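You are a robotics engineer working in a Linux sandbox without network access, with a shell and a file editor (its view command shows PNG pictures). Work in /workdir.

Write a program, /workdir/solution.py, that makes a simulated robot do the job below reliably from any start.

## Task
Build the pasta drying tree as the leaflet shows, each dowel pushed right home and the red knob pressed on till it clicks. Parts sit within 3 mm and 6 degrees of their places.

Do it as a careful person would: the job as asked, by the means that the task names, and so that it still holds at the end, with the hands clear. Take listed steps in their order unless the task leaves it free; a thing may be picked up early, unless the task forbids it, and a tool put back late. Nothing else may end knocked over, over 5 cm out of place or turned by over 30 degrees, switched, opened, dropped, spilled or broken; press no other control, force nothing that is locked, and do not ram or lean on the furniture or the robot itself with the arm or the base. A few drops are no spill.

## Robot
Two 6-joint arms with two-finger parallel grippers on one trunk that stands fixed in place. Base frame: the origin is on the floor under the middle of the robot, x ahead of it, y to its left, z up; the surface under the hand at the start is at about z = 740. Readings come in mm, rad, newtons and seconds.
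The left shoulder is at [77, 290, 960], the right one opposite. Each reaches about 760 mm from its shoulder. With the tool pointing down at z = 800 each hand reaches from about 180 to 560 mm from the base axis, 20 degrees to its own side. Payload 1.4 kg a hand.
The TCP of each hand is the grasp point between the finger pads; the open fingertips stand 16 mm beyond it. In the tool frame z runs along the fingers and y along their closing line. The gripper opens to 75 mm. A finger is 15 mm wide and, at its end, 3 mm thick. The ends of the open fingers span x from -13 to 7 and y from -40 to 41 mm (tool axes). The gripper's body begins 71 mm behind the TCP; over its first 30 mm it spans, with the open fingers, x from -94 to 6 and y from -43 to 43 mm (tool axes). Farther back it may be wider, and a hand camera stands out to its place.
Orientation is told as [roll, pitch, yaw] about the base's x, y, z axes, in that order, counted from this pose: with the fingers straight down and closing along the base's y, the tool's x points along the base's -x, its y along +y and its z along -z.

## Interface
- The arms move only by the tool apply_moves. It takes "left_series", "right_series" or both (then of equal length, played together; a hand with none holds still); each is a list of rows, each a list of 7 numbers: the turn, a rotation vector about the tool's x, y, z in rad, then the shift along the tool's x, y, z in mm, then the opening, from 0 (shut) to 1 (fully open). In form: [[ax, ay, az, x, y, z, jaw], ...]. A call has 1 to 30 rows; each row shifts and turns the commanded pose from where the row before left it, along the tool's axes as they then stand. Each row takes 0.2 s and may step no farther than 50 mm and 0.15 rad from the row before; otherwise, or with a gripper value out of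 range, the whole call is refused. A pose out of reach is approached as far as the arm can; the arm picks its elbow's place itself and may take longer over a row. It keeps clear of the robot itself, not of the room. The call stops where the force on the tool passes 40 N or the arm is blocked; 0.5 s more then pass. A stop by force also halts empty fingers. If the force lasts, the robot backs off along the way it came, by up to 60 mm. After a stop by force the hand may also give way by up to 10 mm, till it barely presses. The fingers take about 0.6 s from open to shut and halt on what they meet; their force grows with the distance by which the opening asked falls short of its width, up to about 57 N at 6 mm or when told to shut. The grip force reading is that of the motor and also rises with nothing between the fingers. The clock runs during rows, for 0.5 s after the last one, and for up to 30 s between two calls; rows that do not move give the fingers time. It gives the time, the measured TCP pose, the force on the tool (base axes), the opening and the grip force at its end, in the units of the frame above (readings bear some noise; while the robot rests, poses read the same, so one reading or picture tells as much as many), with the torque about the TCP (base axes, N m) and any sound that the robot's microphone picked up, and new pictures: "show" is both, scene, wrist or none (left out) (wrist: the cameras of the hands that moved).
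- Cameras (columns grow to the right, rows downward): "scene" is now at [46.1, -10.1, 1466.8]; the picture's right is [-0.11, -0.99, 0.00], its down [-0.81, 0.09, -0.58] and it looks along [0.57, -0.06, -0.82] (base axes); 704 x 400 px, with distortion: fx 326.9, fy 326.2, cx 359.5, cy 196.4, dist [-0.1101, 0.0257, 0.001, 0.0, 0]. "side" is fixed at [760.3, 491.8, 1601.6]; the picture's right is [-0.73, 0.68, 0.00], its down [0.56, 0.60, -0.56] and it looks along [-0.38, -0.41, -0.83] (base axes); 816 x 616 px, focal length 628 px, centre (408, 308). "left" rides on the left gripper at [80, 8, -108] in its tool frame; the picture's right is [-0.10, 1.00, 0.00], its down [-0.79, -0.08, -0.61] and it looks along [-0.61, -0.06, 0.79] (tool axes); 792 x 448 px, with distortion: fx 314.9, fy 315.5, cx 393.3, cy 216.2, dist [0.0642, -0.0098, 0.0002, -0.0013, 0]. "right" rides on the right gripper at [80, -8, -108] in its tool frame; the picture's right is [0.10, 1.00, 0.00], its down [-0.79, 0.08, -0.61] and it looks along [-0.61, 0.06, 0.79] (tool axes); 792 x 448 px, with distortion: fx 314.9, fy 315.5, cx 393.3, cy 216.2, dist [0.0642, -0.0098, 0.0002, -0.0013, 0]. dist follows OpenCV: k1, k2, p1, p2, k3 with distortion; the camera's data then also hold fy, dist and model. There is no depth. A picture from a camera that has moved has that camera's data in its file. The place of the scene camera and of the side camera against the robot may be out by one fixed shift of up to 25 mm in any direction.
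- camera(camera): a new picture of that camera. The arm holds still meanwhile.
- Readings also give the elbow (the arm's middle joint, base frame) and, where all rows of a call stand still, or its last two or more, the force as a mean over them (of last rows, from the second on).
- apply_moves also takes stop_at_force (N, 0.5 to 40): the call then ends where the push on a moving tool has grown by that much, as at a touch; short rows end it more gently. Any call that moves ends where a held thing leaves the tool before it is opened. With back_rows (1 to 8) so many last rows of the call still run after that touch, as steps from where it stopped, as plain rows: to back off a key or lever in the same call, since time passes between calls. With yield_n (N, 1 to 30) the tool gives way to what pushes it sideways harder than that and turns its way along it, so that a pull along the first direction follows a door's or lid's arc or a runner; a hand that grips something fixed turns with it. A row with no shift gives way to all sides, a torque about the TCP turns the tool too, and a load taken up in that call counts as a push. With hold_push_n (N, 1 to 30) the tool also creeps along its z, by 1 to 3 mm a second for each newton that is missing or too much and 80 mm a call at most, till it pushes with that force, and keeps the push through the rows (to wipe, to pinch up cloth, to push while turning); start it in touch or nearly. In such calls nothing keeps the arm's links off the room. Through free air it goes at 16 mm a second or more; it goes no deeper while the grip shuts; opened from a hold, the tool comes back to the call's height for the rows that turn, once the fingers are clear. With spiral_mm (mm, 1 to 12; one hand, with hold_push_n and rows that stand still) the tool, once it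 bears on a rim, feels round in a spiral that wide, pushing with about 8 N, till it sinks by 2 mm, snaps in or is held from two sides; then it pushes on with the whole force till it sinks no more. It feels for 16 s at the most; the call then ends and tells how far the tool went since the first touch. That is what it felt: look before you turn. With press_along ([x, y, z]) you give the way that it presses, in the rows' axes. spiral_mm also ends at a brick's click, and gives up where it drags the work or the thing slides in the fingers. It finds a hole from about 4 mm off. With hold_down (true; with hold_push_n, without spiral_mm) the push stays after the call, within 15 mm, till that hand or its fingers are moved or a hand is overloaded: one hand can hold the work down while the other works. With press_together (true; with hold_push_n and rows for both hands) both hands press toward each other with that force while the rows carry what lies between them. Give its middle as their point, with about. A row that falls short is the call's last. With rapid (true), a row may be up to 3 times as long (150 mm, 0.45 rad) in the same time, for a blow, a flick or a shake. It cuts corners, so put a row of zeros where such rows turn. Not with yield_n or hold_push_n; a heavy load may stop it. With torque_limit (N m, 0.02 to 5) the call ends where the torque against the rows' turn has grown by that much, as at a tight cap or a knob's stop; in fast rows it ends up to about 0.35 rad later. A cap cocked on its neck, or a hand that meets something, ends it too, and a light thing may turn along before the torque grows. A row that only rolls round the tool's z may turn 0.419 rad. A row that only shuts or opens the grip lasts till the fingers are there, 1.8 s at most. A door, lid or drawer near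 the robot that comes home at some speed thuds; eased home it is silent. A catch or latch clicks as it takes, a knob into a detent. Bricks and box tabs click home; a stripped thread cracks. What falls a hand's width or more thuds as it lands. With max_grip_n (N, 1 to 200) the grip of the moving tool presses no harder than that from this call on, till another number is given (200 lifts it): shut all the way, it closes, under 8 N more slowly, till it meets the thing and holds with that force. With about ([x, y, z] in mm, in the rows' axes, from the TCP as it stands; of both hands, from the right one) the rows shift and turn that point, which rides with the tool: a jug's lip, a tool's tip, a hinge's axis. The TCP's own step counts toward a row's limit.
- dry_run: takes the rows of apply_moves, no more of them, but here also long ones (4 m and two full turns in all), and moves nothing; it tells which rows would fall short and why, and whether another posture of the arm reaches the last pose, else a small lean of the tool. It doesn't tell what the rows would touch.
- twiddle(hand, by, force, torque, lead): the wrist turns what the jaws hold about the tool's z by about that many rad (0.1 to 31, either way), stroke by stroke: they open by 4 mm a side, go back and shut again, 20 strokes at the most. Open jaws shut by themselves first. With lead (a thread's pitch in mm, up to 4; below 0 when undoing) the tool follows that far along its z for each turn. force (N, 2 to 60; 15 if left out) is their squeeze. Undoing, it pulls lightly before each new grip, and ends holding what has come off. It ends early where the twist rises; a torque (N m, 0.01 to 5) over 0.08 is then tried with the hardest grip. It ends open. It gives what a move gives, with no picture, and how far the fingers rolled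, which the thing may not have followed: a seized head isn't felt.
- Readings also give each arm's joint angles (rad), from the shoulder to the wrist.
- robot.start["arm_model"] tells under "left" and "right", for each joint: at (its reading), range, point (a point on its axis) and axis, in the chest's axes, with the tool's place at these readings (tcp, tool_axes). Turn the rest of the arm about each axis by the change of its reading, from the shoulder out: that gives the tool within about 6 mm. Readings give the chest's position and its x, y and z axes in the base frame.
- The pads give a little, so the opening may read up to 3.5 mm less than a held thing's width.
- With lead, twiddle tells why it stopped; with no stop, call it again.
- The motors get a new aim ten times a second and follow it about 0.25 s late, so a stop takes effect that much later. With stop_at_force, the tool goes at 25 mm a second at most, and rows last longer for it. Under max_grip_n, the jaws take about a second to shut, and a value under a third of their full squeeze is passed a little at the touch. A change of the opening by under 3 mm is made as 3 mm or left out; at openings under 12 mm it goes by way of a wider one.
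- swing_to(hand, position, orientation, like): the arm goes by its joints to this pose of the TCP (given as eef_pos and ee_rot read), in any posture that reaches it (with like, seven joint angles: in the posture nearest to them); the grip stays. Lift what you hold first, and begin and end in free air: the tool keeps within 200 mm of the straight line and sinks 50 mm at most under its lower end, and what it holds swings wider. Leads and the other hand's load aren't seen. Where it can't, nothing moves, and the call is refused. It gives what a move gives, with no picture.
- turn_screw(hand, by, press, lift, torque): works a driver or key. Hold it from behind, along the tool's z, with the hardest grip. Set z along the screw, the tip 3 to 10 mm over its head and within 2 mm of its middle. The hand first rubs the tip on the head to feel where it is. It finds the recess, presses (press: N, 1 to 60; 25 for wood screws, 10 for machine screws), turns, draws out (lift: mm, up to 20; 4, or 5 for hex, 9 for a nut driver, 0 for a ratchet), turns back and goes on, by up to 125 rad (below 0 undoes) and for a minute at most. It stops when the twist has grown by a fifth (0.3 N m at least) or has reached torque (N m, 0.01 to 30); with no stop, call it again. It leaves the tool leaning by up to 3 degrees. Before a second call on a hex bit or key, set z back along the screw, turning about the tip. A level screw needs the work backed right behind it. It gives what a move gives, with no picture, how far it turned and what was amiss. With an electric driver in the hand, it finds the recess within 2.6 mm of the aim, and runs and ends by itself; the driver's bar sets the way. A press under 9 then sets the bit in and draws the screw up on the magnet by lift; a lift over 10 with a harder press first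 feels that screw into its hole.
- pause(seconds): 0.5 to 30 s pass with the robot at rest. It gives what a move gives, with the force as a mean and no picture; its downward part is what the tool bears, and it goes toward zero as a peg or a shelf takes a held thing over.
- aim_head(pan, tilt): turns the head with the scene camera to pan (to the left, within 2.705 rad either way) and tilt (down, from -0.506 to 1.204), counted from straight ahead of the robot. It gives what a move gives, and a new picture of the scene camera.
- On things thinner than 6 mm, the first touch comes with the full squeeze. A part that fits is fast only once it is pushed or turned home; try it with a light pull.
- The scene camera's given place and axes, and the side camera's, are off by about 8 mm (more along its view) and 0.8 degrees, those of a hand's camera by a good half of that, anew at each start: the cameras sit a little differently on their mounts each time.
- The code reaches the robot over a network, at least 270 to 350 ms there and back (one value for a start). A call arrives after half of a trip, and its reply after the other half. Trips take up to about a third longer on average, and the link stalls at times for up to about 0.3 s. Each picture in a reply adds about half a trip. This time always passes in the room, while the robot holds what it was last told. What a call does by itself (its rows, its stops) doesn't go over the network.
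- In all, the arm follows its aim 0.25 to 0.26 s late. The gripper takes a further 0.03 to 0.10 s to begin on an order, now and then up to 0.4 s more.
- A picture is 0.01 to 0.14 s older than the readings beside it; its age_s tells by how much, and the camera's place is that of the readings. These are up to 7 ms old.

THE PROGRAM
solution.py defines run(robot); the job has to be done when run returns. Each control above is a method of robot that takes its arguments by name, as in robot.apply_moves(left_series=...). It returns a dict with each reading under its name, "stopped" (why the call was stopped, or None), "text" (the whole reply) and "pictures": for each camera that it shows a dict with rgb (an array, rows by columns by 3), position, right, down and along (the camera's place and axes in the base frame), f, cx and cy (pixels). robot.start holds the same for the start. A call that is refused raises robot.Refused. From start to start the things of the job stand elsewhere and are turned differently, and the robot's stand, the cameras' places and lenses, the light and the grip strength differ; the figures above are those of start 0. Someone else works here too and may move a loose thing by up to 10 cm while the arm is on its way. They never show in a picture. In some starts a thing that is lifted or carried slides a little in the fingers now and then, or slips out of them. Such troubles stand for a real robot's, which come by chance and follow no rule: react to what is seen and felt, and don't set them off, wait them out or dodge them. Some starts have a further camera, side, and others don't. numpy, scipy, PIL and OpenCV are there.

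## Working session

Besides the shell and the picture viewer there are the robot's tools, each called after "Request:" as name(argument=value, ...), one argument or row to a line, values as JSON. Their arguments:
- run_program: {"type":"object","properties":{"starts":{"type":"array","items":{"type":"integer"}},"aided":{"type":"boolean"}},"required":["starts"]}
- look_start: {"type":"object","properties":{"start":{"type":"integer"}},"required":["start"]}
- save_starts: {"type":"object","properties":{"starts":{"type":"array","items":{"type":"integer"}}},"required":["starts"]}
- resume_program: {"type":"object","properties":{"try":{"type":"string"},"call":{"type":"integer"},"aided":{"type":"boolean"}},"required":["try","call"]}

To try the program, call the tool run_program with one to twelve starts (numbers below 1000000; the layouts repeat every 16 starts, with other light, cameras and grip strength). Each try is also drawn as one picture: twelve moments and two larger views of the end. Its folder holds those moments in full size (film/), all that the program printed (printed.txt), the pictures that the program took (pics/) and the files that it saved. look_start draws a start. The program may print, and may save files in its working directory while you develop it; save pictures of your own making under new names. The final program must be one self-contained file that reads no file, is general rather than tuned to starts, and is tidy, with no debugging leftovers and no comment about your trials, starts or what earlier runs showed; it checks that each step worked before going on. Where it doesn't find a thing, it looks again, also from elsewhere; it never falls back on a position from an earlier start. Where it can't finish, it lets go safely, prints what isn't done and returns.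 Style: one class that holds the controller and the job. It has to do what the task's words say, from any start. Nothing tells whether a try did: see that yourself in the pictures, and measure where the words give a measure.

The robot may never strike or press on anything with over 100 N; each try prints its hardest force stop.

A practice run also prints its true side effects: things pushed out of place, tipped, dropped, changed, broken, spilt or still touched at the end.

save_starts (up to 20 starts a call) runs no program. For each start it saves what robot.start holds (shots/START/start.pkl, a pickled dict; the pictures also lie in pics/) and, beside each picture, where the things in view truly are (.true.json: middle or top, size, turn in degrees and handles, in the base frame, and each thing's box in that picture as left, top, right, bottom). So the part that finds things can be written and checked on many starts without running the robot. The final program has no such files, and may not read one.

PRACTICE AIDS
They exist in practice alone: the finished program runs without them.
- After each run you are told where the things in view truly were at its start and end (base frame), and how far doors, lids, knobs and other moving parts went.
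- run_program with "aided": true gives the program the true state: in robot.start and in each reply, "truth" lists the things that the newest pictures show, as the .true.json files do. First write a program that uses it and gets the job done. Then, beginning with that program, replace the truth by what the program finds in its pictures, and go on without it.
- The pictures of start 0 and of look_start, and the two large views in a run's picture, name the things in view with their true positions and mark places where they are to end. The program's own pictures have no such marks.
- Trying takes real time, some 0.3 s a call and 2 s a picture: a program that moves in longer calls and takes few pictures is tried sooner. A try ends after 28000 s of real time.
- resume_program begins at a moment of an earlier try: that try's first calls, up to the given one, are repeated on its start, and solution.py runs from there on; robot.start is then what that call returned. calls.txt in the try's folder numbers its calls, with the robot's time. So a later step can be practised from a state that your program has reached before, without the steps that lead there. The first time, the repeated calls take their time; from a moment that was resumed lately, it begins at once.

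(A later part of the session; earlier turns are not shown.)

```bash
cd /workdir/dev; cat src/10_geometry* src/20_robot* src/30_shapes*
```

```text
"""Builds the pasta drying tree with two soft arms.

One Kalman filter holds the places of the parts together with the errors of the arms and cameras, and is
fed with the edges that the cameras see. Lengths are in mm, angles in rad, poses are 4 x 4 matrices.
"""

import re
from functools import partial
from types import SimpleNamespace as Box

import cv2
import numpy as np
from scipy.spatial import ConvexHull
from scipy.spatial.transform import Rotation

# ---------------------------------------------------------------------------------------------- poses

X, Y, Z = np.eye(3)
DEGREE = np.pi / 180


def length(vectors):
    return np.linalg.norm(vectors, axis=-1)


def unit(vectors):
    return vectors / np.maximum(length(vectors), 1e-12)[..., None]


def frame(at=(0, 0, 0), axes=np.eye(3)):
    """A pose, or a stack of poses, from its origin and its axes (as columns)."""
    pose = np.zeros(np.broadcast_shapes(np.shape(at)[:-1], np.shape(axes)[:-2]) + (4, 4))
    pose[..., :3, :3], pose[..., :3, 3], pose[..., 3, 3] = axes, at, 1
    return pose


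def shift(x=0.0, y=0.0, z=0.0):
    return frame(np.stack(np.broadcast_arrays(x, y, z), -1))


def spin(axis, angle):
    vectors = np.multiply.outer(angle, axis)
    return frame(axes=Rotation.from_rotvec(vectors.reshape(-1, 3)).as_matrix().reshape(vectors.shape + (3,)))


def twist(six):
    return frame(six[:3], cv2.Rodrigues(np.array(six[3:], float))[0])


def twist_of(pose):
    return np.r_[pose[:3, 3], Rotation.from_matrix(pose[:3, :3]).as_rotvec()]


def inverse(pose):
    back = np.swapaxes(pose[..., :3, :3], -1, -2)
    return frame(-(back @ pose[..., :3, 3:])[..., 0], back)


def carry(pose, points):
    moved = np.atleast_2d(points) @ np.swapaxes(pose[..., :3, :3], -1, -2) + pose[..., None, :3, 3]
    return moved[..., 0, :] if np.ndim(points) == 1 else moved


def adjoint(pose):
    """Turns a small motion along a pose's own axes into one along its parent's."""
    axes = pose[:3, :3]
    return np.block([[axes, np.cross(pose[:3, 3], axes.T).T], [np.zeros((3, 3)), axes]])


def glide(start, end, shares):
    """Poses on the straight way between two poses."""
    step = twist_of(inverse(start) @ end)
    return np.array([start @ twist(step * share) for share in shares])


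def heading(vector):
    return np.arctan2(vector[..., 1], vector[..., 0])


def wrapped(angle, period=2 * np.pi):
    return (angle + period / 2) % period - period / 2


def mesh(*ranges):
    """All combinations of the given values, one flat array for each."""
    return [values.ravel() for values in np.meshgrid(*ranges, indexing='ij')]


def spread(shifts, degrees):
    """The covariance of a pose from its standard deviations."""
    return np.diag(np.r_[np.broadcast_to(shifts, 3), np.broadcast_to(degrees, 3) * DEGREE] ** 2)


def hand_down(pitch=0.0, yaw=0.0):
    """The hand's attitude with the fingers down, then tipped forward by pitch and turned by yaw."""
    return spin(Z, yaw) @ spin(Y, np.pi - np.asarray(pitch))


# ---------------------------------------------------------------------------------------------- the robot

HANDS = ('left', 'right')
OTHER = {'left': 'right', 'right': 'left'}
SHOULDER = {'left': np.array([60.0, 300.0, 960.0]), 'right': np.array([60.0, -300.0, 960.0])}
HIP, UPPER_ARM, FOREARM, CRANK, WRIST = 20.0, 264.0, 252.3, 0.2402, 74.0
WRIST_TO_TCP = np.array([44.0, 0.0, 166.3])
JOINT_LOW = np.array([-2.3, -1.45, 0.5, -1.5, -1.3, -2.0])
JOINT_HIGH = np.array([2.3, 2.0, 2.9, 1.5, 1.3, 2.0])
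JOINT_STIFFNESS = np.array([80.0, 80.0, 80.0, 10.0, 10.0, 10.0]) * 1000   # N mm per rad
JOINT_FRICTION = np.array([2.5, 3.5, 3.5, 3.0, 3.0, 3.0]) / 1000          # rad by which a joint trails its aim
JOINT_LEVER = np.array([450.0, 450.0, 350.0, 250.0, 200.0, 150.0])        # mm of travel per rad, roughly
FULL_GAP = 75.0
ARM_GUARD = 26.0                                                          # the robot keeps its arms this far apart
PARK = {'left': shift(200, 480, 1000) @ hand_down(0.2, 0.9), 'right': shift(200, -480, 1000) @ hand_down(0.2, -0.9)}
ROBOT_PLATE = (shift(-32, 0, 845), np.array([200.0, 430.0, 35.0]))
ARM_FOOT = np.array([62.0, 62.0, 60.0])
ROBOT_MAST = (shift(-20, 0, 1200), np.array([70.0, 70.0, 340.0]))

# The left finger in the tool frame, with y counted from the pad: cross sections, and the edges that its camera sees.
FINGER_SECTIONS = ([(6.3, -0.9, 17), (6.3, 2.3, 17), (-3, -0.6, 17), (-3, 2.3, 17)],
                   [(6.3, 0.9, -13), (6.3, 7.5, -13), (-30, 0.8, -13), (-30, 7.5, -13)],
                   [(6.4, 3.7, -62), (6.4, 24, -52), (6.4, 24, -62), (-75, 3.7, -62), (-75, 24, -62)])
FINGER_EDGES = (((6.3, -0.69, 13.8), (6.38, 2.81, -45.3)), ((-6.2, -0.37, 12.6), (-36.8, 1.23, -20.9)),
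                ((6.1, 2.86, 13.1), (6.19, 7.0, -10.1)), ((6.22, 8.32, -14.9), (6.53, 22.8, -50.0)))
# Balls (x, y, z, radius) that fill one finger, and the rest of the hand with its camera.
FINGER_BALLS = np.array([(2, 1, 12.5, 4.5), (-1, 2, 3, 8), (-3, 4, -12, 10), (-20, 4, -13, 9), (-7, 8, -33, 14),
                         (-35, 8, -35, 14), (-10, 12, -52, 16), (-40, 12, -54, 16)], float)
HAND_BALLS = np.array([(x, y, -86, 27) for x in (-70, -44, -18) for y in (-32, 0, 32)]
                      + [(-44, 0, -128, 38), (-44, 0, -166, 42), (82, 0, -115, 25), (35, 0, -118, 22)], float)
# Balls along the arm: after which joint, how far towards the next, and the radius.
LINK_BALLS = ((1, 0.4, 45), (1, 0.7, 45), (2, 0, 55), (2, 0.25, 48), (2, 0.5, 42), (2, 0.75, 40), (3, 0, 45))


def arm_at(hand, joints):
    """The tool's pose, and a point on and the direction of each joint's axis, for one or many postures."""
    swing, shoulder, elbow, nod, wag, roll = np.moveaxis(joints, -1, 0)
    links = [frame(SHOULDER[hand]) @ spin(Z, swing)]
    links.append(links[-1] @ shift(x=HIP) @ spin(Y, shoulder))
    links.append(links[-1] @ shift(z=UPPER_ARM) @ spin(Y, elbow - CRANK))
    links.append(links[-1] @ shift(z=FOREARM) @ spin(Y, nod + CRANK))
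    links.append(links[-1] @ shift(z=WRIST) @ spin(X, wag))
    links.append(links[-1] @ spin(Z, roll))
    return Box(tool=links[-1] @ frame(WRIST_TO_TCP), links=links, points=np.stack([link[..., :3, 3] for link in links], -2),
               axes=np.stack([link[..., :3, k] for link, k in zip(links, (2, 1, 1, 1, 0, 2))], -2))


def joints_at(hand, tool):
    """The elbow-up posture for one or many tool poses; a pose beyond reach gives a stretched elbow."""
    wrist = carry(tool, -WRIST_TO_TCP) - SHOULDER[hand]
    swing = heading(wrist)
    axes = spin(Z, -swing) @ tool
    pitch = np.arctan2(axes[..., 0, 2], axes[..., 2, 2]) % (2 * np.pi)
    out = length(wrist[..., :2]) - HIP - WRIST * np.sin(pitch)
    up = wrist[..., 2] - WRIST * np.cos(pitch)
    bend = np.arccos(np.clip((out ** 2 + up ** 2 - UPPER_ARM ** 2 - FOREARM ** 2) / (2 * UPPER_ARM * FOREARM), -1, 1))
    shoulder = np.arctan2(out, up) - np.arctan2(FOREARM * np.sin(bend), UPPER_ARM + FOREARM * np.cos(bend))
    return np.stack([swing, shoulder, bend + CRANK, pitch - shoulder - bend - CRANK,
                     -np.arcsin(np.clip(axes[..., 1, 2], -1, 1)), np.arctan2(axes[..., 1, 0], axes[..., 1, 1])], -1)


def leeway(joints):
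    """The least distance of any joint from its limit; below 0 the posture is out of reach."""
    return np.minimum(joints - JOINT_LOW, JOINT_HIGH - joints).min(-1)


def strain(joints):
    """A cost that prefers postures with a straight wrist and room to spare."""
    return 0.6 * joints[..., 4] ** 2 + 0.25 * joints[..., 5] ** 2 + 12 * np.clip(0.2 - leeway(joints), 0, None)


def place_balls(pose, balls):
    centres = carry(pose, balls[:, :3])
    return np.concatenate([centres, np.broadcast_to(balls[:, 3:], centres.shape[:-1] + (1,))], -1)


def finger_balls(gap):
    return np.vstack([(FINGER_BALLS + (0, gap / 2, 0, 0)) * (1, side, 1, 1) for side in (-1, 1)])


def hand_balls(tool, gap):
    return place_balls(tool, np.vstack([finger_balls(gap), HAND_BALLS]))


def link_balls(arm):
    """Balls that fill the upper arm, the forearm and the wrist."""
    centres = np.stack([arm.points[..., k, :] * (1 - s) + arm.points[..., k + 1, :] * s for k, s, _ in LINK_BALLS], -2)
    return np.concatenate([centres, np.broadcast_to([[r] for *_, r in LINK_BALLS], centres.shape[:-1] + (1,))], -1)


def gap_to_box(balls, pose, half):
    beyond = np.abs((balls[..., :3] - pose[:3, 3]) @ pose[:3, :3]) - half
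    return (length(np.maximum(beyond, 0)) + np.minimum(beyond.max(-1), 0) - balls[..., 3]).min(-1)


def gap_to_balls(balls, others):
    square = (balls[..., :3] ** 2).sum(-1)[..., None] + (others[:, :3] ** 2).sum(-1) - 2 * balls[..., :3] @ others[:, :3].T
    return (np.sqrt(np.maximum(square, 0)) - balls[..., 3:] - others[:, 3]).min((-1, -2))


# ---------------------------------------------------------------------------------------------- the parts

def slab(x0, x1, y0, y1, z0, z1):
    return np.column_stack(mesh((x0, x1), (y0, y1), (z0, z1))).astype(float)


def tenon(z0, z1):
    return np.vstack([slab(-12, 12, -8, 8, z0, z1 - 2), slab(-10, 10, -6, 6, z1, z1)])


def lathe(profile, sides):
    angles = (np.arange(sides) + 0.5) * 2 * np.pi / sides
    return np.vstack([np.c_[r * np.cos(angles), r * np.sin(angles), np.full(sides, z)] for r, z in profile])


def octagon(height):
    radius = 20 / np.cos(np.pi / 8)
    return lathe([(radius, 0), (radius, height)], 8)


def planes_of(corners):
    return np.unique(np.round(ConvexHull(corners).equations, 5), axis=0)


def within(solids, points):
    inside = [(points @ planes[:, :3].T + planes[:, 3]).max(1) < 0 for planes in solids]
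    return np.any([np.zeros(len(points), bool)] + inside, 0)


def edge_rows(corners, step):
    """Samples along the edges of a convex piece: point, tangent, and the normals of the two faces."""
    corners = np.unique(np.round(corners, 6), axis=0)
    hull, rows = ConvexHull(corners), []
    for face, neighbours in enumerate(hull.neighbors):
        for corner, other in enumerate(neighbours):
            first, second = hull.equations[[face, other], :3]
            if other > face and first @ second < 0.9999:
                a, b = corners[np.delete(hull.simplices[face], corner)]
                count = max(1, round(length(b - a) / step))
                rows += [(a + (b - a) * (k + 0.5) / count, unit(b - a), first, second) for k in range(count)]
    return np.array(rows)


def mark_rows(points, tangents, normal):
    """Samples of a line that is drawn on a face."""
    return np.stack(np.broadcast_arrays(points, unit(tangents), normal, normal), 1)


def shape(pieces, step=3.0, marks=()):
    """A body of convex pieces: its solids, and samples of all edges but the seams between the pieces."""
    solids, kept = [planes_of(piece) for piece in pieces], list(marks)
    for k, piece in enumerate(pieces):
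        rows, others = edge_rows(piece, step), solids[:k] + solids[k + 1:]
        keep = ~within(others, rows[:, 0] + 0.02 * (rows[:, 2] + rows[:, 3]))
        for near, far in ((2, 3), (3, 2)):
            normal = rows[:, near].copy()
            onward = rows[:, 0] + 0.05 * unit(rows[:, far] - normal * np.sum(normal * rows[:, far], 1, keepdims=True))
            below, above = within(others, onward - 0.02 * normal), within(others, onward + 0.02 * normal)
            keep &= above | ~below
            rows[below & above, far] = normal[below & above]
        kept.append(rows[keep])
    points, tangents, first, second = np.swapaxes(np.concatenate(kept), 0, 1)
    bend = np.sum(first * second, 1)
    return Box(solids=solids, points=points, tangents=tangents, first=first, second=second,
               smooth=(bend > 0.8) & (bend < 0.9999), sunk=1.7 * within(solids, points + 0.1 * unit(first + second)))


def kind(label, pieces, bulk, step=3.0, marks=(), pits=(), twins=frame()[None], tracked=True, lean=0.0):
    """A kind of thing.

    bulk: boxes round it, the main one first. pits: the mouths of its dark holes. twins: turns that leave it as it is.
    """
    boxes = [(frame((corners.max(0) + corners.min(0)) / 2), np.ptp(corners, axis=0) / 2) for corners in bulk]
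    balls = []
    for pose, half in boxes:
        radius = half.min()
        places = mesh(*[np.linspace(radius - h, h - radius, int(np.ceil(min(h / radius, 12)))) for h in half])
        balls += [(*centre, radius) for centre in np.column_stack(places) + pose[:3, 3]]
    boxes = [(spin(Y, lean) @ pose, half) for pose, half in boxes]
    pieces = [carry(spin(Y, lean), piece) for piece in pieces]
    return Box(label=label, fine=shape(pieces, step, marks), rough=shape(bulk[:1], max(step, boxes[0][1].max() / 7)),
               boxes=boxes, balls=np.array(balls), middle=boxes[0][0][:3, 3], pits=pits, twins=twins, tracked=tracked,
               pitch=np.clip(np.median(boxes[0][1]) / 3, 4, 12))


def rim_of(mouth):
    """The dark rim of a countersunk hole."""
    angles = np.arange(16) * np.pi / 8
    ring = np.c_[np.cos(angles), np.sin(angles), 0 * angles] @ mouth[:3, :3].T
    return mark_rows(carry(mouth, -Z) + 5.3 * ring, np.cross(mouth[:3, 2], ring), mouth[:3, 2])


def gripper_solids(gap):
    pieces = [slab(62, 102, -20, 20, -140, -90), slab(-80, -8, -36, 36, -210, -120), slab(-94, 6.4, -50, 50, -120, -61)]
    for side in (-1, 1):
        pieces += [(np.array(a + b) + (0, gap / 2, 0)) * (1, side, 1) for a, b in zip(FINGER_SECTIONS, FINGER_SECTIONS[1:])]
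    return [planes_of(piece) for piece in pieces]


def finger_marks(gap):
    rows = []
    for side in (-1, 1):
        for ends in FINGER_EDGES:
            a, b = (np.array(ends) + (0, gap / 2, 0)) * (1, side, 1)
            rows.append(mark_rows(np.linspace(a, b, 16), b - a, X))
    return shape([], marks=rows)


# Each part has its origin at the middle of the end that goes on first, and is pushed home against its z.
TABLE = 740.0
BAR_HEIGHT, PLAIN_HEIGHT, DRILLED_HEIGHT, KNOB_CENTRE = 30.0, 95.0, 165.0, 21.5
DOWEL_LENGTH, HOLE_DEPTH, RACK_HEIGHT = 190.0, 30.0, 21.0
FLIP = spin(Z, np.pi)
SPINS = spin(Z, np.arange(0, 360, 15) * DEGREE)
LAID = spin(Y, np.pi / 2) @ spin(Z, np.pi)   # takes z to x, and x up
MOUTHS = np.array([spin(Z, (k - 2) * np.pi / 4) @ shift(20, 0, 45 + 15 * k) @ LAID for k in range(8)])
DOWEL_SEATS = MOUTHS @ shift(z=-HOLE_DEPTH)
KNOB_PROFILE = [(15.5 * np.cos(a), KNOB_CENTRE + 15.5 * np.sin(a)) for a in np.arange(-45, 90, 15) * DEGREE]

FOOT = kind('foot bar', [slab(-140, -25.3, -25, 25, 0, 30), slab(25.3, 140, -25, 25, 0, 30),
                         slab(-25.3, 25.3, -25, 25, 0, 15), tenon(15, 56)],
            [slab(-140, 140, -25, 25, 0, 30), slab(-12, 12, -8, 8, 30, 56)])
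CROSS = kind('cross bar', [carry(turn, piece) for turn in (frame(), FLIP) for piece in (
                 slab(-25, 25, 25.4, 140, 0, 30),
                 np.vstack([slab(-25, 25, 8.25, 25.4, 15, 29), slab(-25, 25, 9.25, 25.4, 30, 30)]),
                 np.vstack([slab(12.3, 25, -9.25, 9.25, 15, 29), slab(13.3, 25, -9.25, 9.25, 30, 30)]))],
             [slab(-25, 25, -140, 140, 0, 30)], pits=[shift(z=30)])
PLAIN = kind('plain post', [octagon(PLAIN_HEIGHT), tenon(PLAIN_HEIGHT, 121)],
             [slab(-19, 19, -19, 19, 0, 102), slab(-12, 12, -8, 8, 102, 121)], 2.0)
DRILLED = kind('drilled post', [octagon(DRILLED_HEIGHT), lathe([(5, DRILLED_HEIGHT), (5, 176), (4, 177)], 24)],
               [slab(-19, 19, -19, 19, 0, DRILLED_HEIGHT), slab(-5, 5, -5, 5, DRILLED_HEIGHT, 177)], 2.0,
               [rim_of(mouth) for mouth in MOUTHS], MOUTHS)
DOWEL = kind('dowel', [lathe([(3.5, 0), (5, 1.5), (5, DOWEL_LENGTH - 1.5), (3.5, DOWEL_LENGTH)], 24)],
             [slab(-4.5, 4.5, -4.5, 4.5, 0, DOWEL_LENGTH)],
             twins=np.vstack([SPINS, shift(z=DOWEL_LENGTH) @ spin(X, np.pi) @ SPINS]))
KNOB = kind('knob', [lathe(KNOB_PROFILE, 32), lathe([(12.5, 0), (12.5, 11)], 32)], [slab(-13, 13, -13, 13, 4, 35)], twins=SPINS)
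RACK = kind('dowel rest', [slab(-72, 72, -154, 154, 0, 6)], [slab(-72, 72, -154, 154, 0, 7), slab(-72, -60, -154, 154, 7, 23),
                                                           slab(60, 72, -154, 154, 7, 23)], 20.0, tracked=False)
LEAFLET = kind('leaflet', [slab(0, 4, -220, 220, 0, 310)], [slab(0, 40, -230, 230, 0, 315)], 20.0,
               tracked=False, lean=28 * DEGREE)
LINK_SOLIDS = [planes_of(slab(-50, 50, -50, 50, -40, 300))]
POSTS = ('plain', 'drilled')
DOWELS = [f'dowel {k + 1}' for k in range(8)]
KINDS = {'foot': FOOT, 'cross': CROSS, 'drilled': DRILLED, 'plain': PLAIN, 'knob': KNOB,
         **dict.fromkeys(DOWELS, DOWEL), 'rack': RACK, 'leaflet': LEAFLET}
# The ways in which a part may rest on the table, each with the turns (degrees) at which it is looked for.
STANCES = {'foot': [(frame(), np.arange(0, 180, 4))], 'cross': [(frame(), np.arange(0, 180, 4))],
           'drilled': [(frame(), np.arange(0, 90, 30))], 'plain': [(frame(), np.arange(0, 90, 30))],
           'knob': [(frame(), np.arange(0, 90, 30))], **dict.fromkeys(DOWELS, [(shift(z=5) @ LAID, np.arange(0, 180, 3))])}
ON_RACK = [(shift(z=RACK_HEIGHT) @ LAID, np.arange(0, 180, 3))]
STAND_OFF, LIFT = 55.0, 40.0


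def grips(points, pitches, yaws, widths, costs, base=frame()):
    """Poses of the hand on a part: the pads at each point, the hand tipped and turned by so many degrees."""
    poses = base @ frame(points) @ hand_down(pitches * DEGREE, yaws * DEGREE) @ shift(z=-5)
    return Box(poses=poses, widths=widths + 0 * costs, costs=costs, opening=min(FULL_GAP, np.max(widths) + 24))


def foot_grips():
    pitches, yaws = mesh(np.arange(-26, 56, 8), np.arange(0, 360, 90))
    return grips((0, 0, 46), pitches, yaws, np.where(yaws % 180, 24, 16), (pitches / 45) ** 2 + 0.2 * (yaws % 180 > 0))


def cross_grips():
    places, pitches, yaws = mesh((-115, -85, -60, -46, 46, 60, 85, 115), np.arange(-30, 51, 10), (90, 270))
    return grips(np.c_[0 * places, places, 0 * places + 18], pitches, yaws, 50, (places / 55) ** 2 + (pitches / 45) ** 2)


def post_grips(height):
    depths, pitches, yaws = mesh((16, 32, 48), np.arange(-32, 66, 8), np.arange(0, 360, 45))
    return grips(np.outer(height - depths, Z), pitches, yaws, 40, ((pitches - 15) / 40) ** 2 + np.abs(depths - 32) / 60)


def knob_grips():
    pitches = np.arange(-40, 61, 5)
    return grips((0, 0, KNOB_CENTRE), pitches, 0, 31, ((pitches - 20) / 40) ** 2)


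def dowel_grips():
    places, heights, pitches = mesh((115, 125, 135, 145, 175), (2, 9), np.arange(10, 51, 5))
    costs = ((pitches - 50) / 40) ** 2 + ((places - 135) / 40) ** 2 + 3.0 * (heights > 2)
    return grips(np.c_[places, 0 * places, heights], pitches, 180, 10, costs, inverse(LAID))


def steadying_grips(holes):
    """Grips on the drilled post level with one of these holes, from behind it and to one side."""
    holes, rises, pitches = mesh(holes, (0, 8), np.arange(36, 69, 8))
    costs = ((pitches - 68) / 30) ** 2 + 0.3 * (rises == 0)
    return grips(np.outer(MOUTHS[holes, 2, 3] + rises, Z), pitches, heading(MOUTHS[holes, :3, 2]) / DEGREE - 45, 40, costs)


GRIPS = {'foot': foot_grips(), 'cross': cross_grips(), 'plain': post_grips(PLAIN_HEIGHT), 'drilled': post_grips(DRILLED_HEIGHT),
         'knob': knob_grips(), **dict.fromkeys(DOWELS, dowel_grips())}

# How the parts join: on what, in which of these seats, how deep, how much too high to aim, and the force that ends it.
JOINS = {'cross': Box(base='foot', seats=np.array([frame(), FLIP]), depth=41.0, play=1.2, high=0.0, firm=8.0),
         'plain': Box(base='foot', seats=shift(z=BAR_HEIGHT) @ np.array([frame(), FLIP]), depth=26.0, play=1.1, high=0.0, firm=8.0),
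         'drilled': Box(base='plain', seats=shift(z=PLAIN_HEIGHT) @ np.array([frame(), FLIP]), depth=22.0, play=1.1, high=0.0, firm=8.0),
         'knob': Box(base='drilled', seats=shift(z=DRILLED_HEIGHT) @ SPINS, depth=12.0, play=0.8, high=0.0, firm=8.0)}
DOWEL_JOINS = [Box(base='drilled', seats=seat @ SPINS, depth=HOLE_DEPTH, play=0.9, high=1.2, firm=8.0) for seat in DOWEL_SEATS]
```

```bash
cd /workdir/dev; cat src/40_pictures* src/50_filter*
```

```text
# ---------------------------------------------------------------------------------------------- pictures

def view_of(camera, picture):
    """A picture made ready for measuring. Its tone is high on wood and on the knob, and low on the table."""
    axes = Rotation.from_matrix(np.c_[picture['right'], picture['down'], picture['along']]).as_matrix()
    image = cv2.GaussianBlur(np.asarray(picture['rgb'], np.float32), (0, 0), 0.7)
    red, _, blue = np.moveaxis(np.log(image + 15), -1, 0)
    return Box(camera=camera, image=image, tone=red - blue + 0.5 * np.minimum(blue, 4.3),
               given=frame(picture['position'], axes), focal=np.array([picture['f'], picture.get('fy', picture['f'])]),
               centre=np.array([picture['cx'], picture['cy']]) - 0.5, dist=np.asarray(picture.get('dist', np.zeros(5)), float))


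def project(view, points):
    """Pixels of points in the camera's frame."""
    depth = np.maximum(points[..., 2], 1e-3)
    x, y = points[..., 0] / depth, points[..., 1] / depth
    k1, k2, p1, p2, k3 = view.dist
    r2 = np.minimum(x * x + y * y, 2.5)
    gain = 1 + r2 * (k1 + r2 * (k2 + r2 * k3))
    bent = (x * gain + 2 * p1 * x * y + p2 * (r2 + 2 * x * x), y * gain + p1 * (r2 + 2 * y * y) + 2 * p2 * x * y)
    return np.stack(bent, -1) * view.focal + view.centre


def in_picture(view, points, border=4):
    pixels = project(view, points)
    return (points[..., 2] > 15) & np.all((pixels > border) & (pixels < np.array(view.tone.shape[::-1]) - 1 - border), -1)


def sample(image, pixels, method=cv2.INTER_LINEAR):
    """Values of an image at a two-dimensional array of pixels."""
    pixels = np.clip(pixels, -5000, 5000).astype(np.float32)
    return cv2.remap(image, pixels[..., 0], pixels[..., 1], method, borderMode=cv2.BORDER_REPLICATE)


def hidden(points, eye, solids, margin):
    """Which points lie behind one of the solids, grown by margin, as seen from eye."""
    covered = np.zeros(len(points), bool)
    for planes in solids:
        start = planes[:, :3] @ eye + planes[:, 3] - margin
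        slope = (points - eye) @ planes[:, :3].T
        cross = -start / np.where(np.abs(slope) < 1e-9, 1e-9, slope)
        covered |= np.where(slope < -1e-9, cross, 0).max(1) < np.where(slope < -1e-9, 1, cross).min(1).clip(None, 1)
    return covered


def visible(view, points, blockers):
    """Which points of the camera's frame show. blockers: (solids, their pose in that frame, margin)."""
    shown = in_picture(view, points)
    for solids, pose, margin in blockers:
        if shown.any():
            back = inverse(pose)
            shown[shown] = ~hidden(carry(back, points[shown]), back[:3, 3], solids, margin)
    return shown


def outline(view, model, pose, blockers=()):
    """The numbers of a shape's edge samples that show, and which of them lie on its silhouette."""
    sight = inverse(pose)[:3, 3] - model.points
    first, second = np.sum(sight * model.first, 1) > 0, np.sum(sight * model.second, 1) > 0
    picks = np.flatnonzero(np.where(model.smooth, first ^ second, first | second))
    points = model.points[picks] + model.sunk[picks, None] * unit(sight[picks])
    picks = picks[visible(view, carry(pose, points), [(model.solids, pose, -0.05), *blockers])]
    return picks, (first ^ second)[picks]


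def trace(view, model, pose, picks):
    """Where edge samples lie in the picture, their outward normals, and how they move with the shape's pose."""
    points = carry(pose, model.points[picks])
    pixels = project(view, points)
    by_shift = np.stack([project(view, points + 0.01 * axis) - pixels for axis in (X, Y, Z)], -1) * 100
    along = unit(np.einsum('nij,nj->ni', by_shift, model.tangents[picks] @ pose[:3, :3].T))
    outward = np.einsum('nij,nj->ni', by_shift, (model.first[picks] + model.second[picks]) @ pose[:3, :3].T)
    normals = np.c_[-along[:, 1], along[:, 0]]
    normals *= np.where(np.sum(outward * normals, 1) < 0, -1, 1)[:, None]
    return Box(pixels=pixels, normals=normals, scale=view.focal[0] / points[:, 2],
               slopes=np.concatenate([by_shift, np.cross(points[:, None], by_shift)], -1))


def edges_near(view, line, reach):
    """For each sample the three strongest edges within reach.

    Gives their offsets along its normal and, from 0 to 1, how clear they are and how much like wood on their inner side.
    """
    steps = np.arange(-reach - 2, reach + 2.01, 0.5)
    across = line.pixels[:, None] + steps[:, None] * line.normals[:, None]
    along = (line.normals[:, ::-1] * (1, -1))[:, None]
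    profile = sum(sample(view.image, across + side * along, cv2.INTER_CUBIC) for side in (-1.5, 0, 1.5)).clip(0) / 3
    slope = length(profile[:, 4:-2] - profile[:, 2:-4])
    before, middle, after = slope[:, :-2], slope[:, 1:-1], slope[:, 2:]
    peaks = np.where((middle > before) & (middle >= after), middle, 0)
    places = steps[4:-4] + 0.25 * (before - after) / np.minimum(before - 2 * middle + after, -1e-6)
    warmth = np.log((profile[:, :-8, 0] + 5) / (profile[:, :-8, 2] + 5))
    peaks, places, warmth = (np.take_along_axis(values, np.argsort(-peaks, 1)[:, :3], 1) for values in (peaks, places, warmth))
    strength = peaks * np.clip(110 / (profile.mean((1, 2)) + 25), 0.9, 2.2)[:, None]
    trust = np.clip(strength / 14 - 0.15, 0, 1) * (0.7 + 0.3 * strength / (strength[:, :1] + 1e-6))
    return places, trust, np.clip(0.3 + 3.5 * warmth, 0.3, 1)


def contrast(tone, inner, outer):
    """From -1 to 1: how much more like wood the inner pixels are than the outer ones; 0 where the tone is blanked."""
    return np.nan_to_num(np.tanh((sample(tone, inner) - sample(tone, outer)) / 0.4))


def scan(view, eye, tone, thing, stances, spots):
    """Tries a thing in every stance on every spot; gives the poses and how well their silhouettes fit."""
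    back, model, scores = inverse(eye), thing.rough, []
    gap = min(7.0, thing.boxes[0][1].min() + 1.5)
    for stance in stances:
        points = carry(stance, model.points) + spots[:, None]
        tangents, first, second = (v @ stance[:3, :3].T for v in (model.tangents, model.first, model.second))
        sight = eye[:3, 3] - points
        rim = (np.sum(sight * first, -1) > 0) ^ (np.sum(sight * second, -1) > 0)
        used = rim.any(0)
        outward = unit(np.cross(tangents[used], sight[:, used]))
        outward *= gap * np.sign(np.sum(outward * (first + second)[used], -1, keepdims=True))
        inner, outer = (project(view, carry(back, points[:, used] + side * outward)) for side in (-0.7, 1))
        scores.append(np.sum(contrast(tone, inner, outer) * rim[:, used], 1) / rim.sum(1))
    return (frame(spots) @ stances[:, None]).reshape(-1, 4, 4), np.concatenate(scores)


def largest_blob(mask, size):
    opened = cv2.morphologyEx(mask.astype(np.uint8), cv2.MORPH_OPEN, np.ones((size, size)))
    labels = cv2.connectedComponents(opened)[1]
    return labels == 1 + np.argmax(np.bincount(labels.ravel(), minlength=2)[1:])


def blank(view, eye, tone, thing, pose):
    """Blanks the part of a tone picture that a thing covers."""
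    cover = np.zeros(tone.shape, np.uint8)
    for centre, half in thing.boxes:
        corners = carry(inverse(eye) @ pose @ centre, slab(-1, 1, -1, 1, -1, 1) * half)
        cv2.fillConvexPoly(cover, cv2.convexHull(np.round(project(view, corners)).astype(np.int32)), 1)
    tone[cover > 0] = np.nan


def darkness(view, thing, pose, blockers=()):
    """How dark the picture is where a thing at this pose (in the camera's frame) has its holes, summed over them."""
    total = 0.0
    for pit in thing.pits:
        mouth = pose @ pit
        facing = -unit(mouth[:3, 3]) @ mouth[:3, 2]
        points = carry(mouth, np.array([(0, 0, 0.2), (16, 0, 0.2), (-16, 0, 0.2)]))
        if facing > 0.2 and visible(view, points[:1], blockers)[0]:
            hole, *beside = np.log(sample(view.image, project(view, points)[None])[0, :, 0] + 10)
            total += np.clip(np.mean(beside) - hole, 0, 1.5) - 0.25
    return total


# ---------------------------------------------------------------------------------------------- the job

ARM_ERROR = np.diag((np.array([1.5, 1.5, 1.5, 2.0, 2.0, 3.0]) * DEGREE) ** 2)
ARM_PLAY = spread(1.8, 0.45)
READING_NOISE = spread(0.4, 0.1)
BEST_SITE = np.array([400.0, -60.0])
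HEIGHTS = {'plain': BAR_HEIGHT, 'drilled': BAR_HEIGHT + PLAIN_HEIGHT, 'knob': BAR_HEIGHT + PLAIN_HEIGHT + DRILLED_HEIGHT}
SITE_RADIUS = 165.0                # round the post, the table has to be free for the base to turn
KEEP_OFF = {'plain': 175.0, 'drilled': 175.0, 'knob': 270.0}   # nearer to the site, a part is in the way or out of reach
PUSH_HEADING = 103 * DEGREE        # where a hole points while its dowel is pushed in
STRONGEST_PUSH = 33.0              # N
FOUND = 0.42                       # the least support with which a thing counts as seen
TRIES = 6
PUSHER, HOLDER = 'left', 'right'


class Job:
    """Sees, plans and moves. A step that fails raises RuntimeError and is tried again after a fresh look."""

    def __init__(self, robot):
        self.robot = robot
        self.values, self.parents, self.slots, self.covariance = {}, {}, {}, np.zeros((0, 0))
        self.joints, self.gap, self.force, self.bracket = {}, {}, {}, {}
        self.lost, self.unchecked, self.table, self.site = set(KINDS), set(), None, None
        self.taken, self.seats, self.filled, self.dowel_force, self.snapped = {}, {}, {}, 0.0, False
        self.put('stand', None, frame(), spread(15, 0))
        self.put('neck', 'stand', frame(), spread(0, 0))
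        self.put('scene', 'neck', frame(), spread((6, 6, 10), 0.7))
        for hand in HANDS:
            self.put(f'{hand} arm', None, np.zeros(6), ARM_ERROR)
            self.put(f'{hand} hand', f'{hand} arm', frame(), ARM_PLAY)
        self.read(robot.start)
        for hand in HANDS:
            given = view_of(hand, robot.start['pictures'][hand]).given
            self.bracket[hand] = inverse(arm_at(hand, self.joints[hand]).tool) @ given
            self.put(hand, f'{hand} hand', self.bracket[hand], spread(4, 0.35))
        self.aim = dict(self.joints)
        self.trim = {hand: np.zeros(6) for hand in HANDS}
        self.jaw = dict.fromkeys(HANDS, FULL_GAP)

    # ------------------------------------------------------------------------------------------ the filter
    # Every camera, hand and thing is a node whose value is its pose on its parent; an arm's value is the
    # error of its joint readings. The covariance covers small changes of all the values.

    def put(self, name, parent, value, doubt):
        """Sets a node anew, forgetting what was known of it."""
        if name not in self.slots:
            self.slots[name] = slice(len(self.covariance), len(self.covariance) + 6)
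            self.covariance = np.pad(self.covariance, (0, 6))
        slot = self.slots[name]
        self.covariance[slot], self.covariance[:, slot] = 0, 0
        self.covariance[slot, slot] = doubt
        self.values[name], self.parents[name] = value, parent

    def loosen(self, name, doubt):
        self.covariance[self.slots[name], self.slots[name]] += doubt

    def locate(self, name):
        """A node's pose in the base frame, and how that moves with the values."""
        if name is None:
            return frame(), np.zeros((6, len(self.covariance)))
        pose, slopes = self.locate(self.parents[name])
        if name.endswith(' arm'):
            hand = name.split()[0]
            arm = arm_at(hand, self.joints[hand] + self.values[name])
            slopes[:, self.slots[name]] = np.c_[np.cross(arm.points, arm.axes), arm.axes].T
            return arm.tool, slopes
        pose = pose @ self.values[name]
        slopes[:, self.slots[name]] = adjoint(pose)
        return pose, slopes

    def pose(self, name):
        return self.locate(name)[0]

    def lineage(self, name):
        return [] if name is None else [name, *self.lineage(self.parents[name])]

    def things(self):
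        return [name for name in KINDS if name in self.values and not self.lost.intersection(self.lineage(name))]

    def parts(self):
        return [name for name in self.things() if KINDS[name].tracked]

    def riders(self, name):
        """The things that ride on a hand or on a thing, that thing included."""
        return [other for other in self.things() if name in self.lineage(other)]

    def hang(self, name, parent):
        """Makes a node ride on another parent from now on."""
        (pose, slopes), (base, base_slopes) = self.locate(name), self.locate(parent)
        change = np.eye(len(self.covariance))
        change[self.slots[name]] = adjoint(inverse(pose)) @ (slopes - base_slopes)
        self.covariance = change @ self.covariance @ change.T
        self.values[name], self.parents[name] = twist(twist_of(inverse(base) @ pose)), parent

    def uproot(self, name, parent):
        """Hangs one of several joined parts on another parent, and the rest of them on that part."""
        chain = [node for node in self.lineage(name) if node in KINDS]
        for node, below in zip(chain, [parent] + chain):
            self.hang(node, below)

    def relabel(self, name, twin):
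        """Takes a symmetric thing to lie turned by one of its twins."""
        change = np.eye(len(self.covariance))
        change[self.slots[name], self.slots[name]] = adjoint(inverse(twin))
        self.covariance = change @ self.covariance @ change.T
        self.values[name] = self.values[name] @ twin

    def stepped(self, values, step):
        return {name: value + step[self.slots[name]] if value.ndim == 1 else value @ twist(step[self.slots[name]])
                for name, value in values.items()}

    def pin(self, name, base, place, shifts, degrees):
        """Tells the filter that a node lies at place on base, within these doubts along the node's own axes."""
        (pose, slopes), (base_pose, base_slopes) = self.locate(name), self.locate(base)
        slopes = adjoint(inverse(pose)) @ (slopes - base_slopes)
        gain = self.covariance @ slopes.T @ np.linalg.inv(slopes @ self.covariance @ slopes.T + spread(shifts, degrees))
        self.values = self.stepped(self.values, gain @ twist_of(inverse(pose) @ base_pose @ place))
        self.covariance = self.covariance - gain @ slopes @ self.covariance

    def read(self, reply):
        for hand in HANDS:
            axes = Rotation.from_euler('xyz', reply[f'{hand}_ee_rot']).as_matrix()
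            self.note_posture(hand, frame(reply[f'{hand}_eef_pos'], axes) @ hand_down())
            self.gap[hand], self.force[hand] = reply[f'{hand}_finger_gap'], np.array(reply[f'{hand}_wrist_force'])

    def note_posture(self, hand, tool):
        """Takes a reading of the tool's pose; the farther the arm has gone, the less is known of its play."""
        joints = joints_at(hand, tool)
        way = length(joints - self.joints.get(hand, joints))
        self.joints[hand] = joints
        if way > 1e-3:
            name, kept = f'{hand} hand', np.exp(-way / 0.8)
            self.values[name] = twist(kept * twist_of(self.values[name]))
            self.covariance[self.slots[name]] *= kept
            self.covariance[:, self.slots[name]] *= kept
            self.loosen(name, (1 - kept ** 2) * ARM_PLAY + READING_NOISE * min(1.0, way / 0.01))

    # ------------------------------------------------------------------------------------------ seeing

    def photo(self, camera):
        view = view_of(camera, self.robot.camera(camera=camera)['pictures'][camera])
        if camera == 'scene':
            self.values['neck'] = view.given
        return view

    def blockers(self, camera, eye=None):
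        """All that may stand in a camera's way, by name: solids, their pose in the camera's frame, and a margin."""
        back = inverse(self.pose(camera) if eye is None else eye)
        found = {name: (KINDS[name].fine.solids, back @ self.pose(name), 0.8) for name in self.things()}
        for hand in HANDS:
            if hand == camera:
                found[f'{hand} hand'] = (gripper_solids(self.gap[hand])[2:], inverse(self.values[hand]), 1.0)
            else:
                found[f'{hand} hand'] = (gripper_solids(self.gap[hand]), back @ self.pose(f'{hand} hand'), 3.0)
                for k, link in enumerate(arm_at(hand, self.joints[hand]).links[1:3]):
                    found[f'{hand} link {k}'] = (LINK_SOLIDS, back @ link, 0.0)
        return found

    def lay(self, sights, root, anew):
        """Lays each sight's edges into its picture; anew also works out which of them show."""
        blockers = {camera: self.blockers(camera) for camera in {s.view.camera for s in sights}} if anew else None
        for sight in sights:
            (eye, eye_slopes), (pose, slopes) = self.locate(sight.view.camera), self.locate(sight.name)
            pose = inverse(eye) @ pose
            if anew:
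                others = [b for name, b in blockers[sight.view.camera].items() if name != sight.name]
                sight.picks, sight.rim = outline(sight.view, sight.model, pose, others)
            sight.line = trace(sight.view, sight.model, pose, sight.picks)
            sight.modes = adjoint(inverse(eye)) @ (slopes - eye_slopes) @ root
        return [sight for sight in sights if len(sight.picks)]

    def hunt(self, sights):
        """A coarse search along the filter's main doubts for the step that best lays the silhouettes on wood."""
        stride = max(1, sum(sight.rim.sum() for sight in sights) // 200)
        rims = [(s, np.flatnonzero(s.rim)[::stride]) for s in sights if s.rim.any()]
        moves = [s.line.slopes[picks].reshape(-1, 6) @ s.modes for s, picks in rims]
        if not moves:
            return 0.0
        _, sizes, modes = np.linalg.svd(np.vstack(moves) / np.sqrt(sum(map(len, moves)) / 2), full_matrices=False)
        modes = modes[sizes > 1.0][:8].T
        if not modes.size:
            return 0.0
        random, mean, root = np.random.default_rng(0), np.zeros(modes.shape[1]), 1.3 * np.eye(modes.shape[1])
        for gap, count in ((5, 5000), (4, 2000), (3, 1000), (2.5, 800), (2, 600), (1.5, 600)):
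            tries = mean + random.standard_normal((count, len(mean))) @ root.T
            scores = -0.3 * np.sum(tries ** 2, 1)
            for (sight, picks), move in zip(rims, moves):
                pixels = sight.line.pixels[picks] + (tries @ (move @ modes).T).reshape(count, -1, 2)
                reach = gap * sight.line.normals[picks] * (0.5 if sight.view.camera == 'scene' else 1)
                scores += contrast(sight.view.tone, pixels - reach, pixels + reach).sum(1)
            best, weights = tries[np.argsort(-scores)[:30]], np.linspace(1, 0.1, 30) ** 2
            mean = np.average(best, 0, weights)
            root = np.linalg.cholesky(1.5 * np.atleast_2d(np.cov(best.T, aweights=weights)) + 0.03 * root @ root.T)
        return modes @ best[:5].mean(0)

    def settle(self, sights, prior, root, total, widths):
        """Draws the edges home from a first guess, trusting ever narrower bands of pixels round them."""
        for number, width in enumerate(widths):
            self.values = self.stepped(prior, root @ total)
            shown = self.lay(sights, root, number == 0)
            for sight in shown:
                sight.width = max(0.5, width * (0.6 if sight.view.camera == 'scene' else 1))
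                sight.offsets, sight.clear, wooden = edges_near(sight.view, sight.line, max(5, round(2 * sight.width)))
                sight.trust = sight.clear * (wooden if sight.name in KINDS else 1)
                sight.slopes = np.einsum('nij,ni->nj', sight.line.slopes, sight.line.normals)
                sight.density = np.clip(np.r_[length(np.diff(sight.line.pixels, axis=0)), 3] / 3, 0.2, 1)
            step = np.zeros(len(total))
            for _ in range(3):
                information, pull, score = np.eye(len(total)), -total, 0.0
                for sight in shown:
                    weights, offsets = self.match(sight, sight.slopes @ (sight.modes @ step))
                    information = information + sight.modes.T @ (sight.slopes.T * weights @ sight.slopes) @ sight.modes
                    pull = pull + sight.modes.T @ (sight.slopes.T @ (weights * offsets))
                    score += weights.sum()
                step = np.linalg.solve(information, pull)
            total = total + step
        return Box(total=total, information=information, score=score - 0.5 * total @ total)

    def fit(self, sights):
        """Updates the filter with the edges of these sights, and notes on each which of them were found."""
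        sizes, axes = np.linalg.eigh(self.covariance)
        root = axes[:, sizes > 1e-12] * np.sqrt(sizes[sizes > 1e-12])
        prior, still = self.values, np.zeros(root.shape[1])
        guesses = [still, still + self.hunt(self.lay(sights, root, True))]
        best = max((self.settle(sights, prior, root, guess, (4, 3, 2, 1.4, 1)) for guess in guesses), key=lambda fit: fit.score)
        best = self.settle(sights, prior, root, best.total, (1, 0.7, 0.5, 0.5))
        self.values = self.stepped(prior, root @ best.total)
        self.covariance = root @ np.linalg.solve(best.information, root.T)

    @staticmethod
    def match(sight, expected):
        """Picks for each sample the edge that agrees best with the offset expected; gives weights and offsets."""
        sight.errors = np.abs(sight.offsets - expected[:, None])
        agreement = sight.trust / (1 + (sight.errors / (1.5 * sight.width)) ** 2) ** 2
        best = (np.arange(len(expected)), np.argmax(agreement, 1))
        return agreement[best] * sight.density / max(1.0, sight.width) ** 2, sight.offsets[best]

    @staticmethod
    def merit(sights):
        """How closely the fitted silhouettes lie on edges of wood, from 0 to 1."""
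        shown = [sight for sight in sights if len(sight.picks)]
        found = sum(sight.density * sight.rim @ (sight.trust / (1 + (sight.errors / 2) ** 4)).max(1) for sight in shown)
        return (found + 3) / (sum(sight.density @ sight.rim for sight in shown) + 5)

    def support(self, name, sights):
        """The share of a thing's edges that was found, for that way of moving it in which the share is least."""
        middle, found, expected, count = self.pose(name) @ frame(KINDS[name].middle), 0, 0, 25
        for sight in sights:
            slopes = sight.slopes @ adjoint(inverse(self.pose(sight.view.camera)) @ middle) / sight.line.scale[:, None]
            weights = sight.density * np.where(sight.rim, 1, 0.1)
            hits = np.any((sight.errors < np.clip(2.5 * sight.line.scale, 2, 5)[:, None]) & (sight.clear > 0.15), 1)
            found, expected = found + slopes.T * (weights * hits) @ slopes, expected + slopes.T * weights @ slopes
            count += weights.sum()
        slight = 0.02 * count * np.diag([1, 1, 1, 1600, 1600, 1600])
        return np.linalg.eigvals(np.linalg.solve(expected + slight, found + slight)).real.min()

    def sights(self, views, names):
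        return [Box(view=view, name=name, model=KINDS[name].fine) for view in views for name in names
                if in_picture(view, carry(inverse(self.pose(view.camera)) @ self.pose(name), KINDS[name].balls[:, :3]), -40).any()]

    def judge(self, sights):
        """The support of each thing of which enough shows in these fitted sights."""
        shown = {name: [sight for sight in sights if sight.name == name and len(sight.picks)] for name in KINDS}
        return {name: self.support(name, own) for name, own in shown.items() if sum(sight.density.sum() for sight in own) > 8}

    def see(self, views, names=None):
        """Fits the things to the pictures, leaving out those that are not where they were. Gives their support."""
        sights = self.sights(views, self.parts() if names is None else names)
        before, seen = (self.values, self.covariance), {}
        while sights:
            for in_own_hand in (True, False):
                group = [sight for sight in sights if (sight.name in self.riders(f'{sight.view.camera} hand')) == in_own_hand]
                if group:
                    self.fit(group)
            seen.update(self.judge(sights))
            if all(seen.get(sight.name, 1) > FOUND for sight in sights):
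                break
            self.values, self.covariance = before
            sights = [sight for sight in sights if seen.get(sight.name, 0) > FOUND]
        return seen

    def find_mount(self, hand, views):
        """Finds where a hand's camera sits, from the edges of the open fingers."""
        model, mount = finger_marks(self.gap[hand]), self.bracket[hand]
        moves = np.column_stack(mesh(*[np.arange(-12, 12.1, 1.5)] * 3))
        scores = 0
        for view in views:
            normals = trace(view, model, inverse(mount), slice(None)).normals
            pixels = project(view, carry(inverse(mount), model.points - moves[:, None]))
            image = np.log(view.image + 15)
            profile = np.array([sample(image, pixels + step * normals) for step in range(-3, 4)])
            scores = scores + np.minimum(length(profile[2:] - profile[:-2]).max(0), 0.25).mean(1)
        self.put(hand, f'{hand} hand', frame(moves[np.argmax(scores)]) @ mount, spread(1.5, 0.35))
        self.fit([Box(view=view, name=f'{hand} hand', model=model) for view in views])
        self.loosen(hand, spread(0.3, 0.1))

    def find_turn(self, name, views):
        """Finds how a standing post is turned, from its tenon or its holes."""
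        thing, angles = KINDS[name], np.arange(0, 360 if len(KINDS[name].pits) else 180, 4) * DEGREE
        scores = np.zeros(len(angles))
        for view in views:
            blockers = [blocker for other, blocker in self.blockers(view.camera).items() if other != name]
            for k, pose in enumerate(inverse(self.pose(view.camera)) @ self.pose(name) @ spin(Z, angles)):
                picks, _ = outline(view, thing.fine, pose, blockers)
                if len(picks):
                    offsets, trust, _ = edges_near(view, trace(view, thing.fine, pose, picks), 2)
                    scores[k] += np.mean((trust / (1 + offsets ** 2)).max(1)) + 0.1 * darkness(view, thing, pose, blockers)
        self.values[name] = self.values[name] @ spin(Z, angles[np.argmax(scores)])
        self.loosen(name, spread(0, (0, 0, 3)))
```

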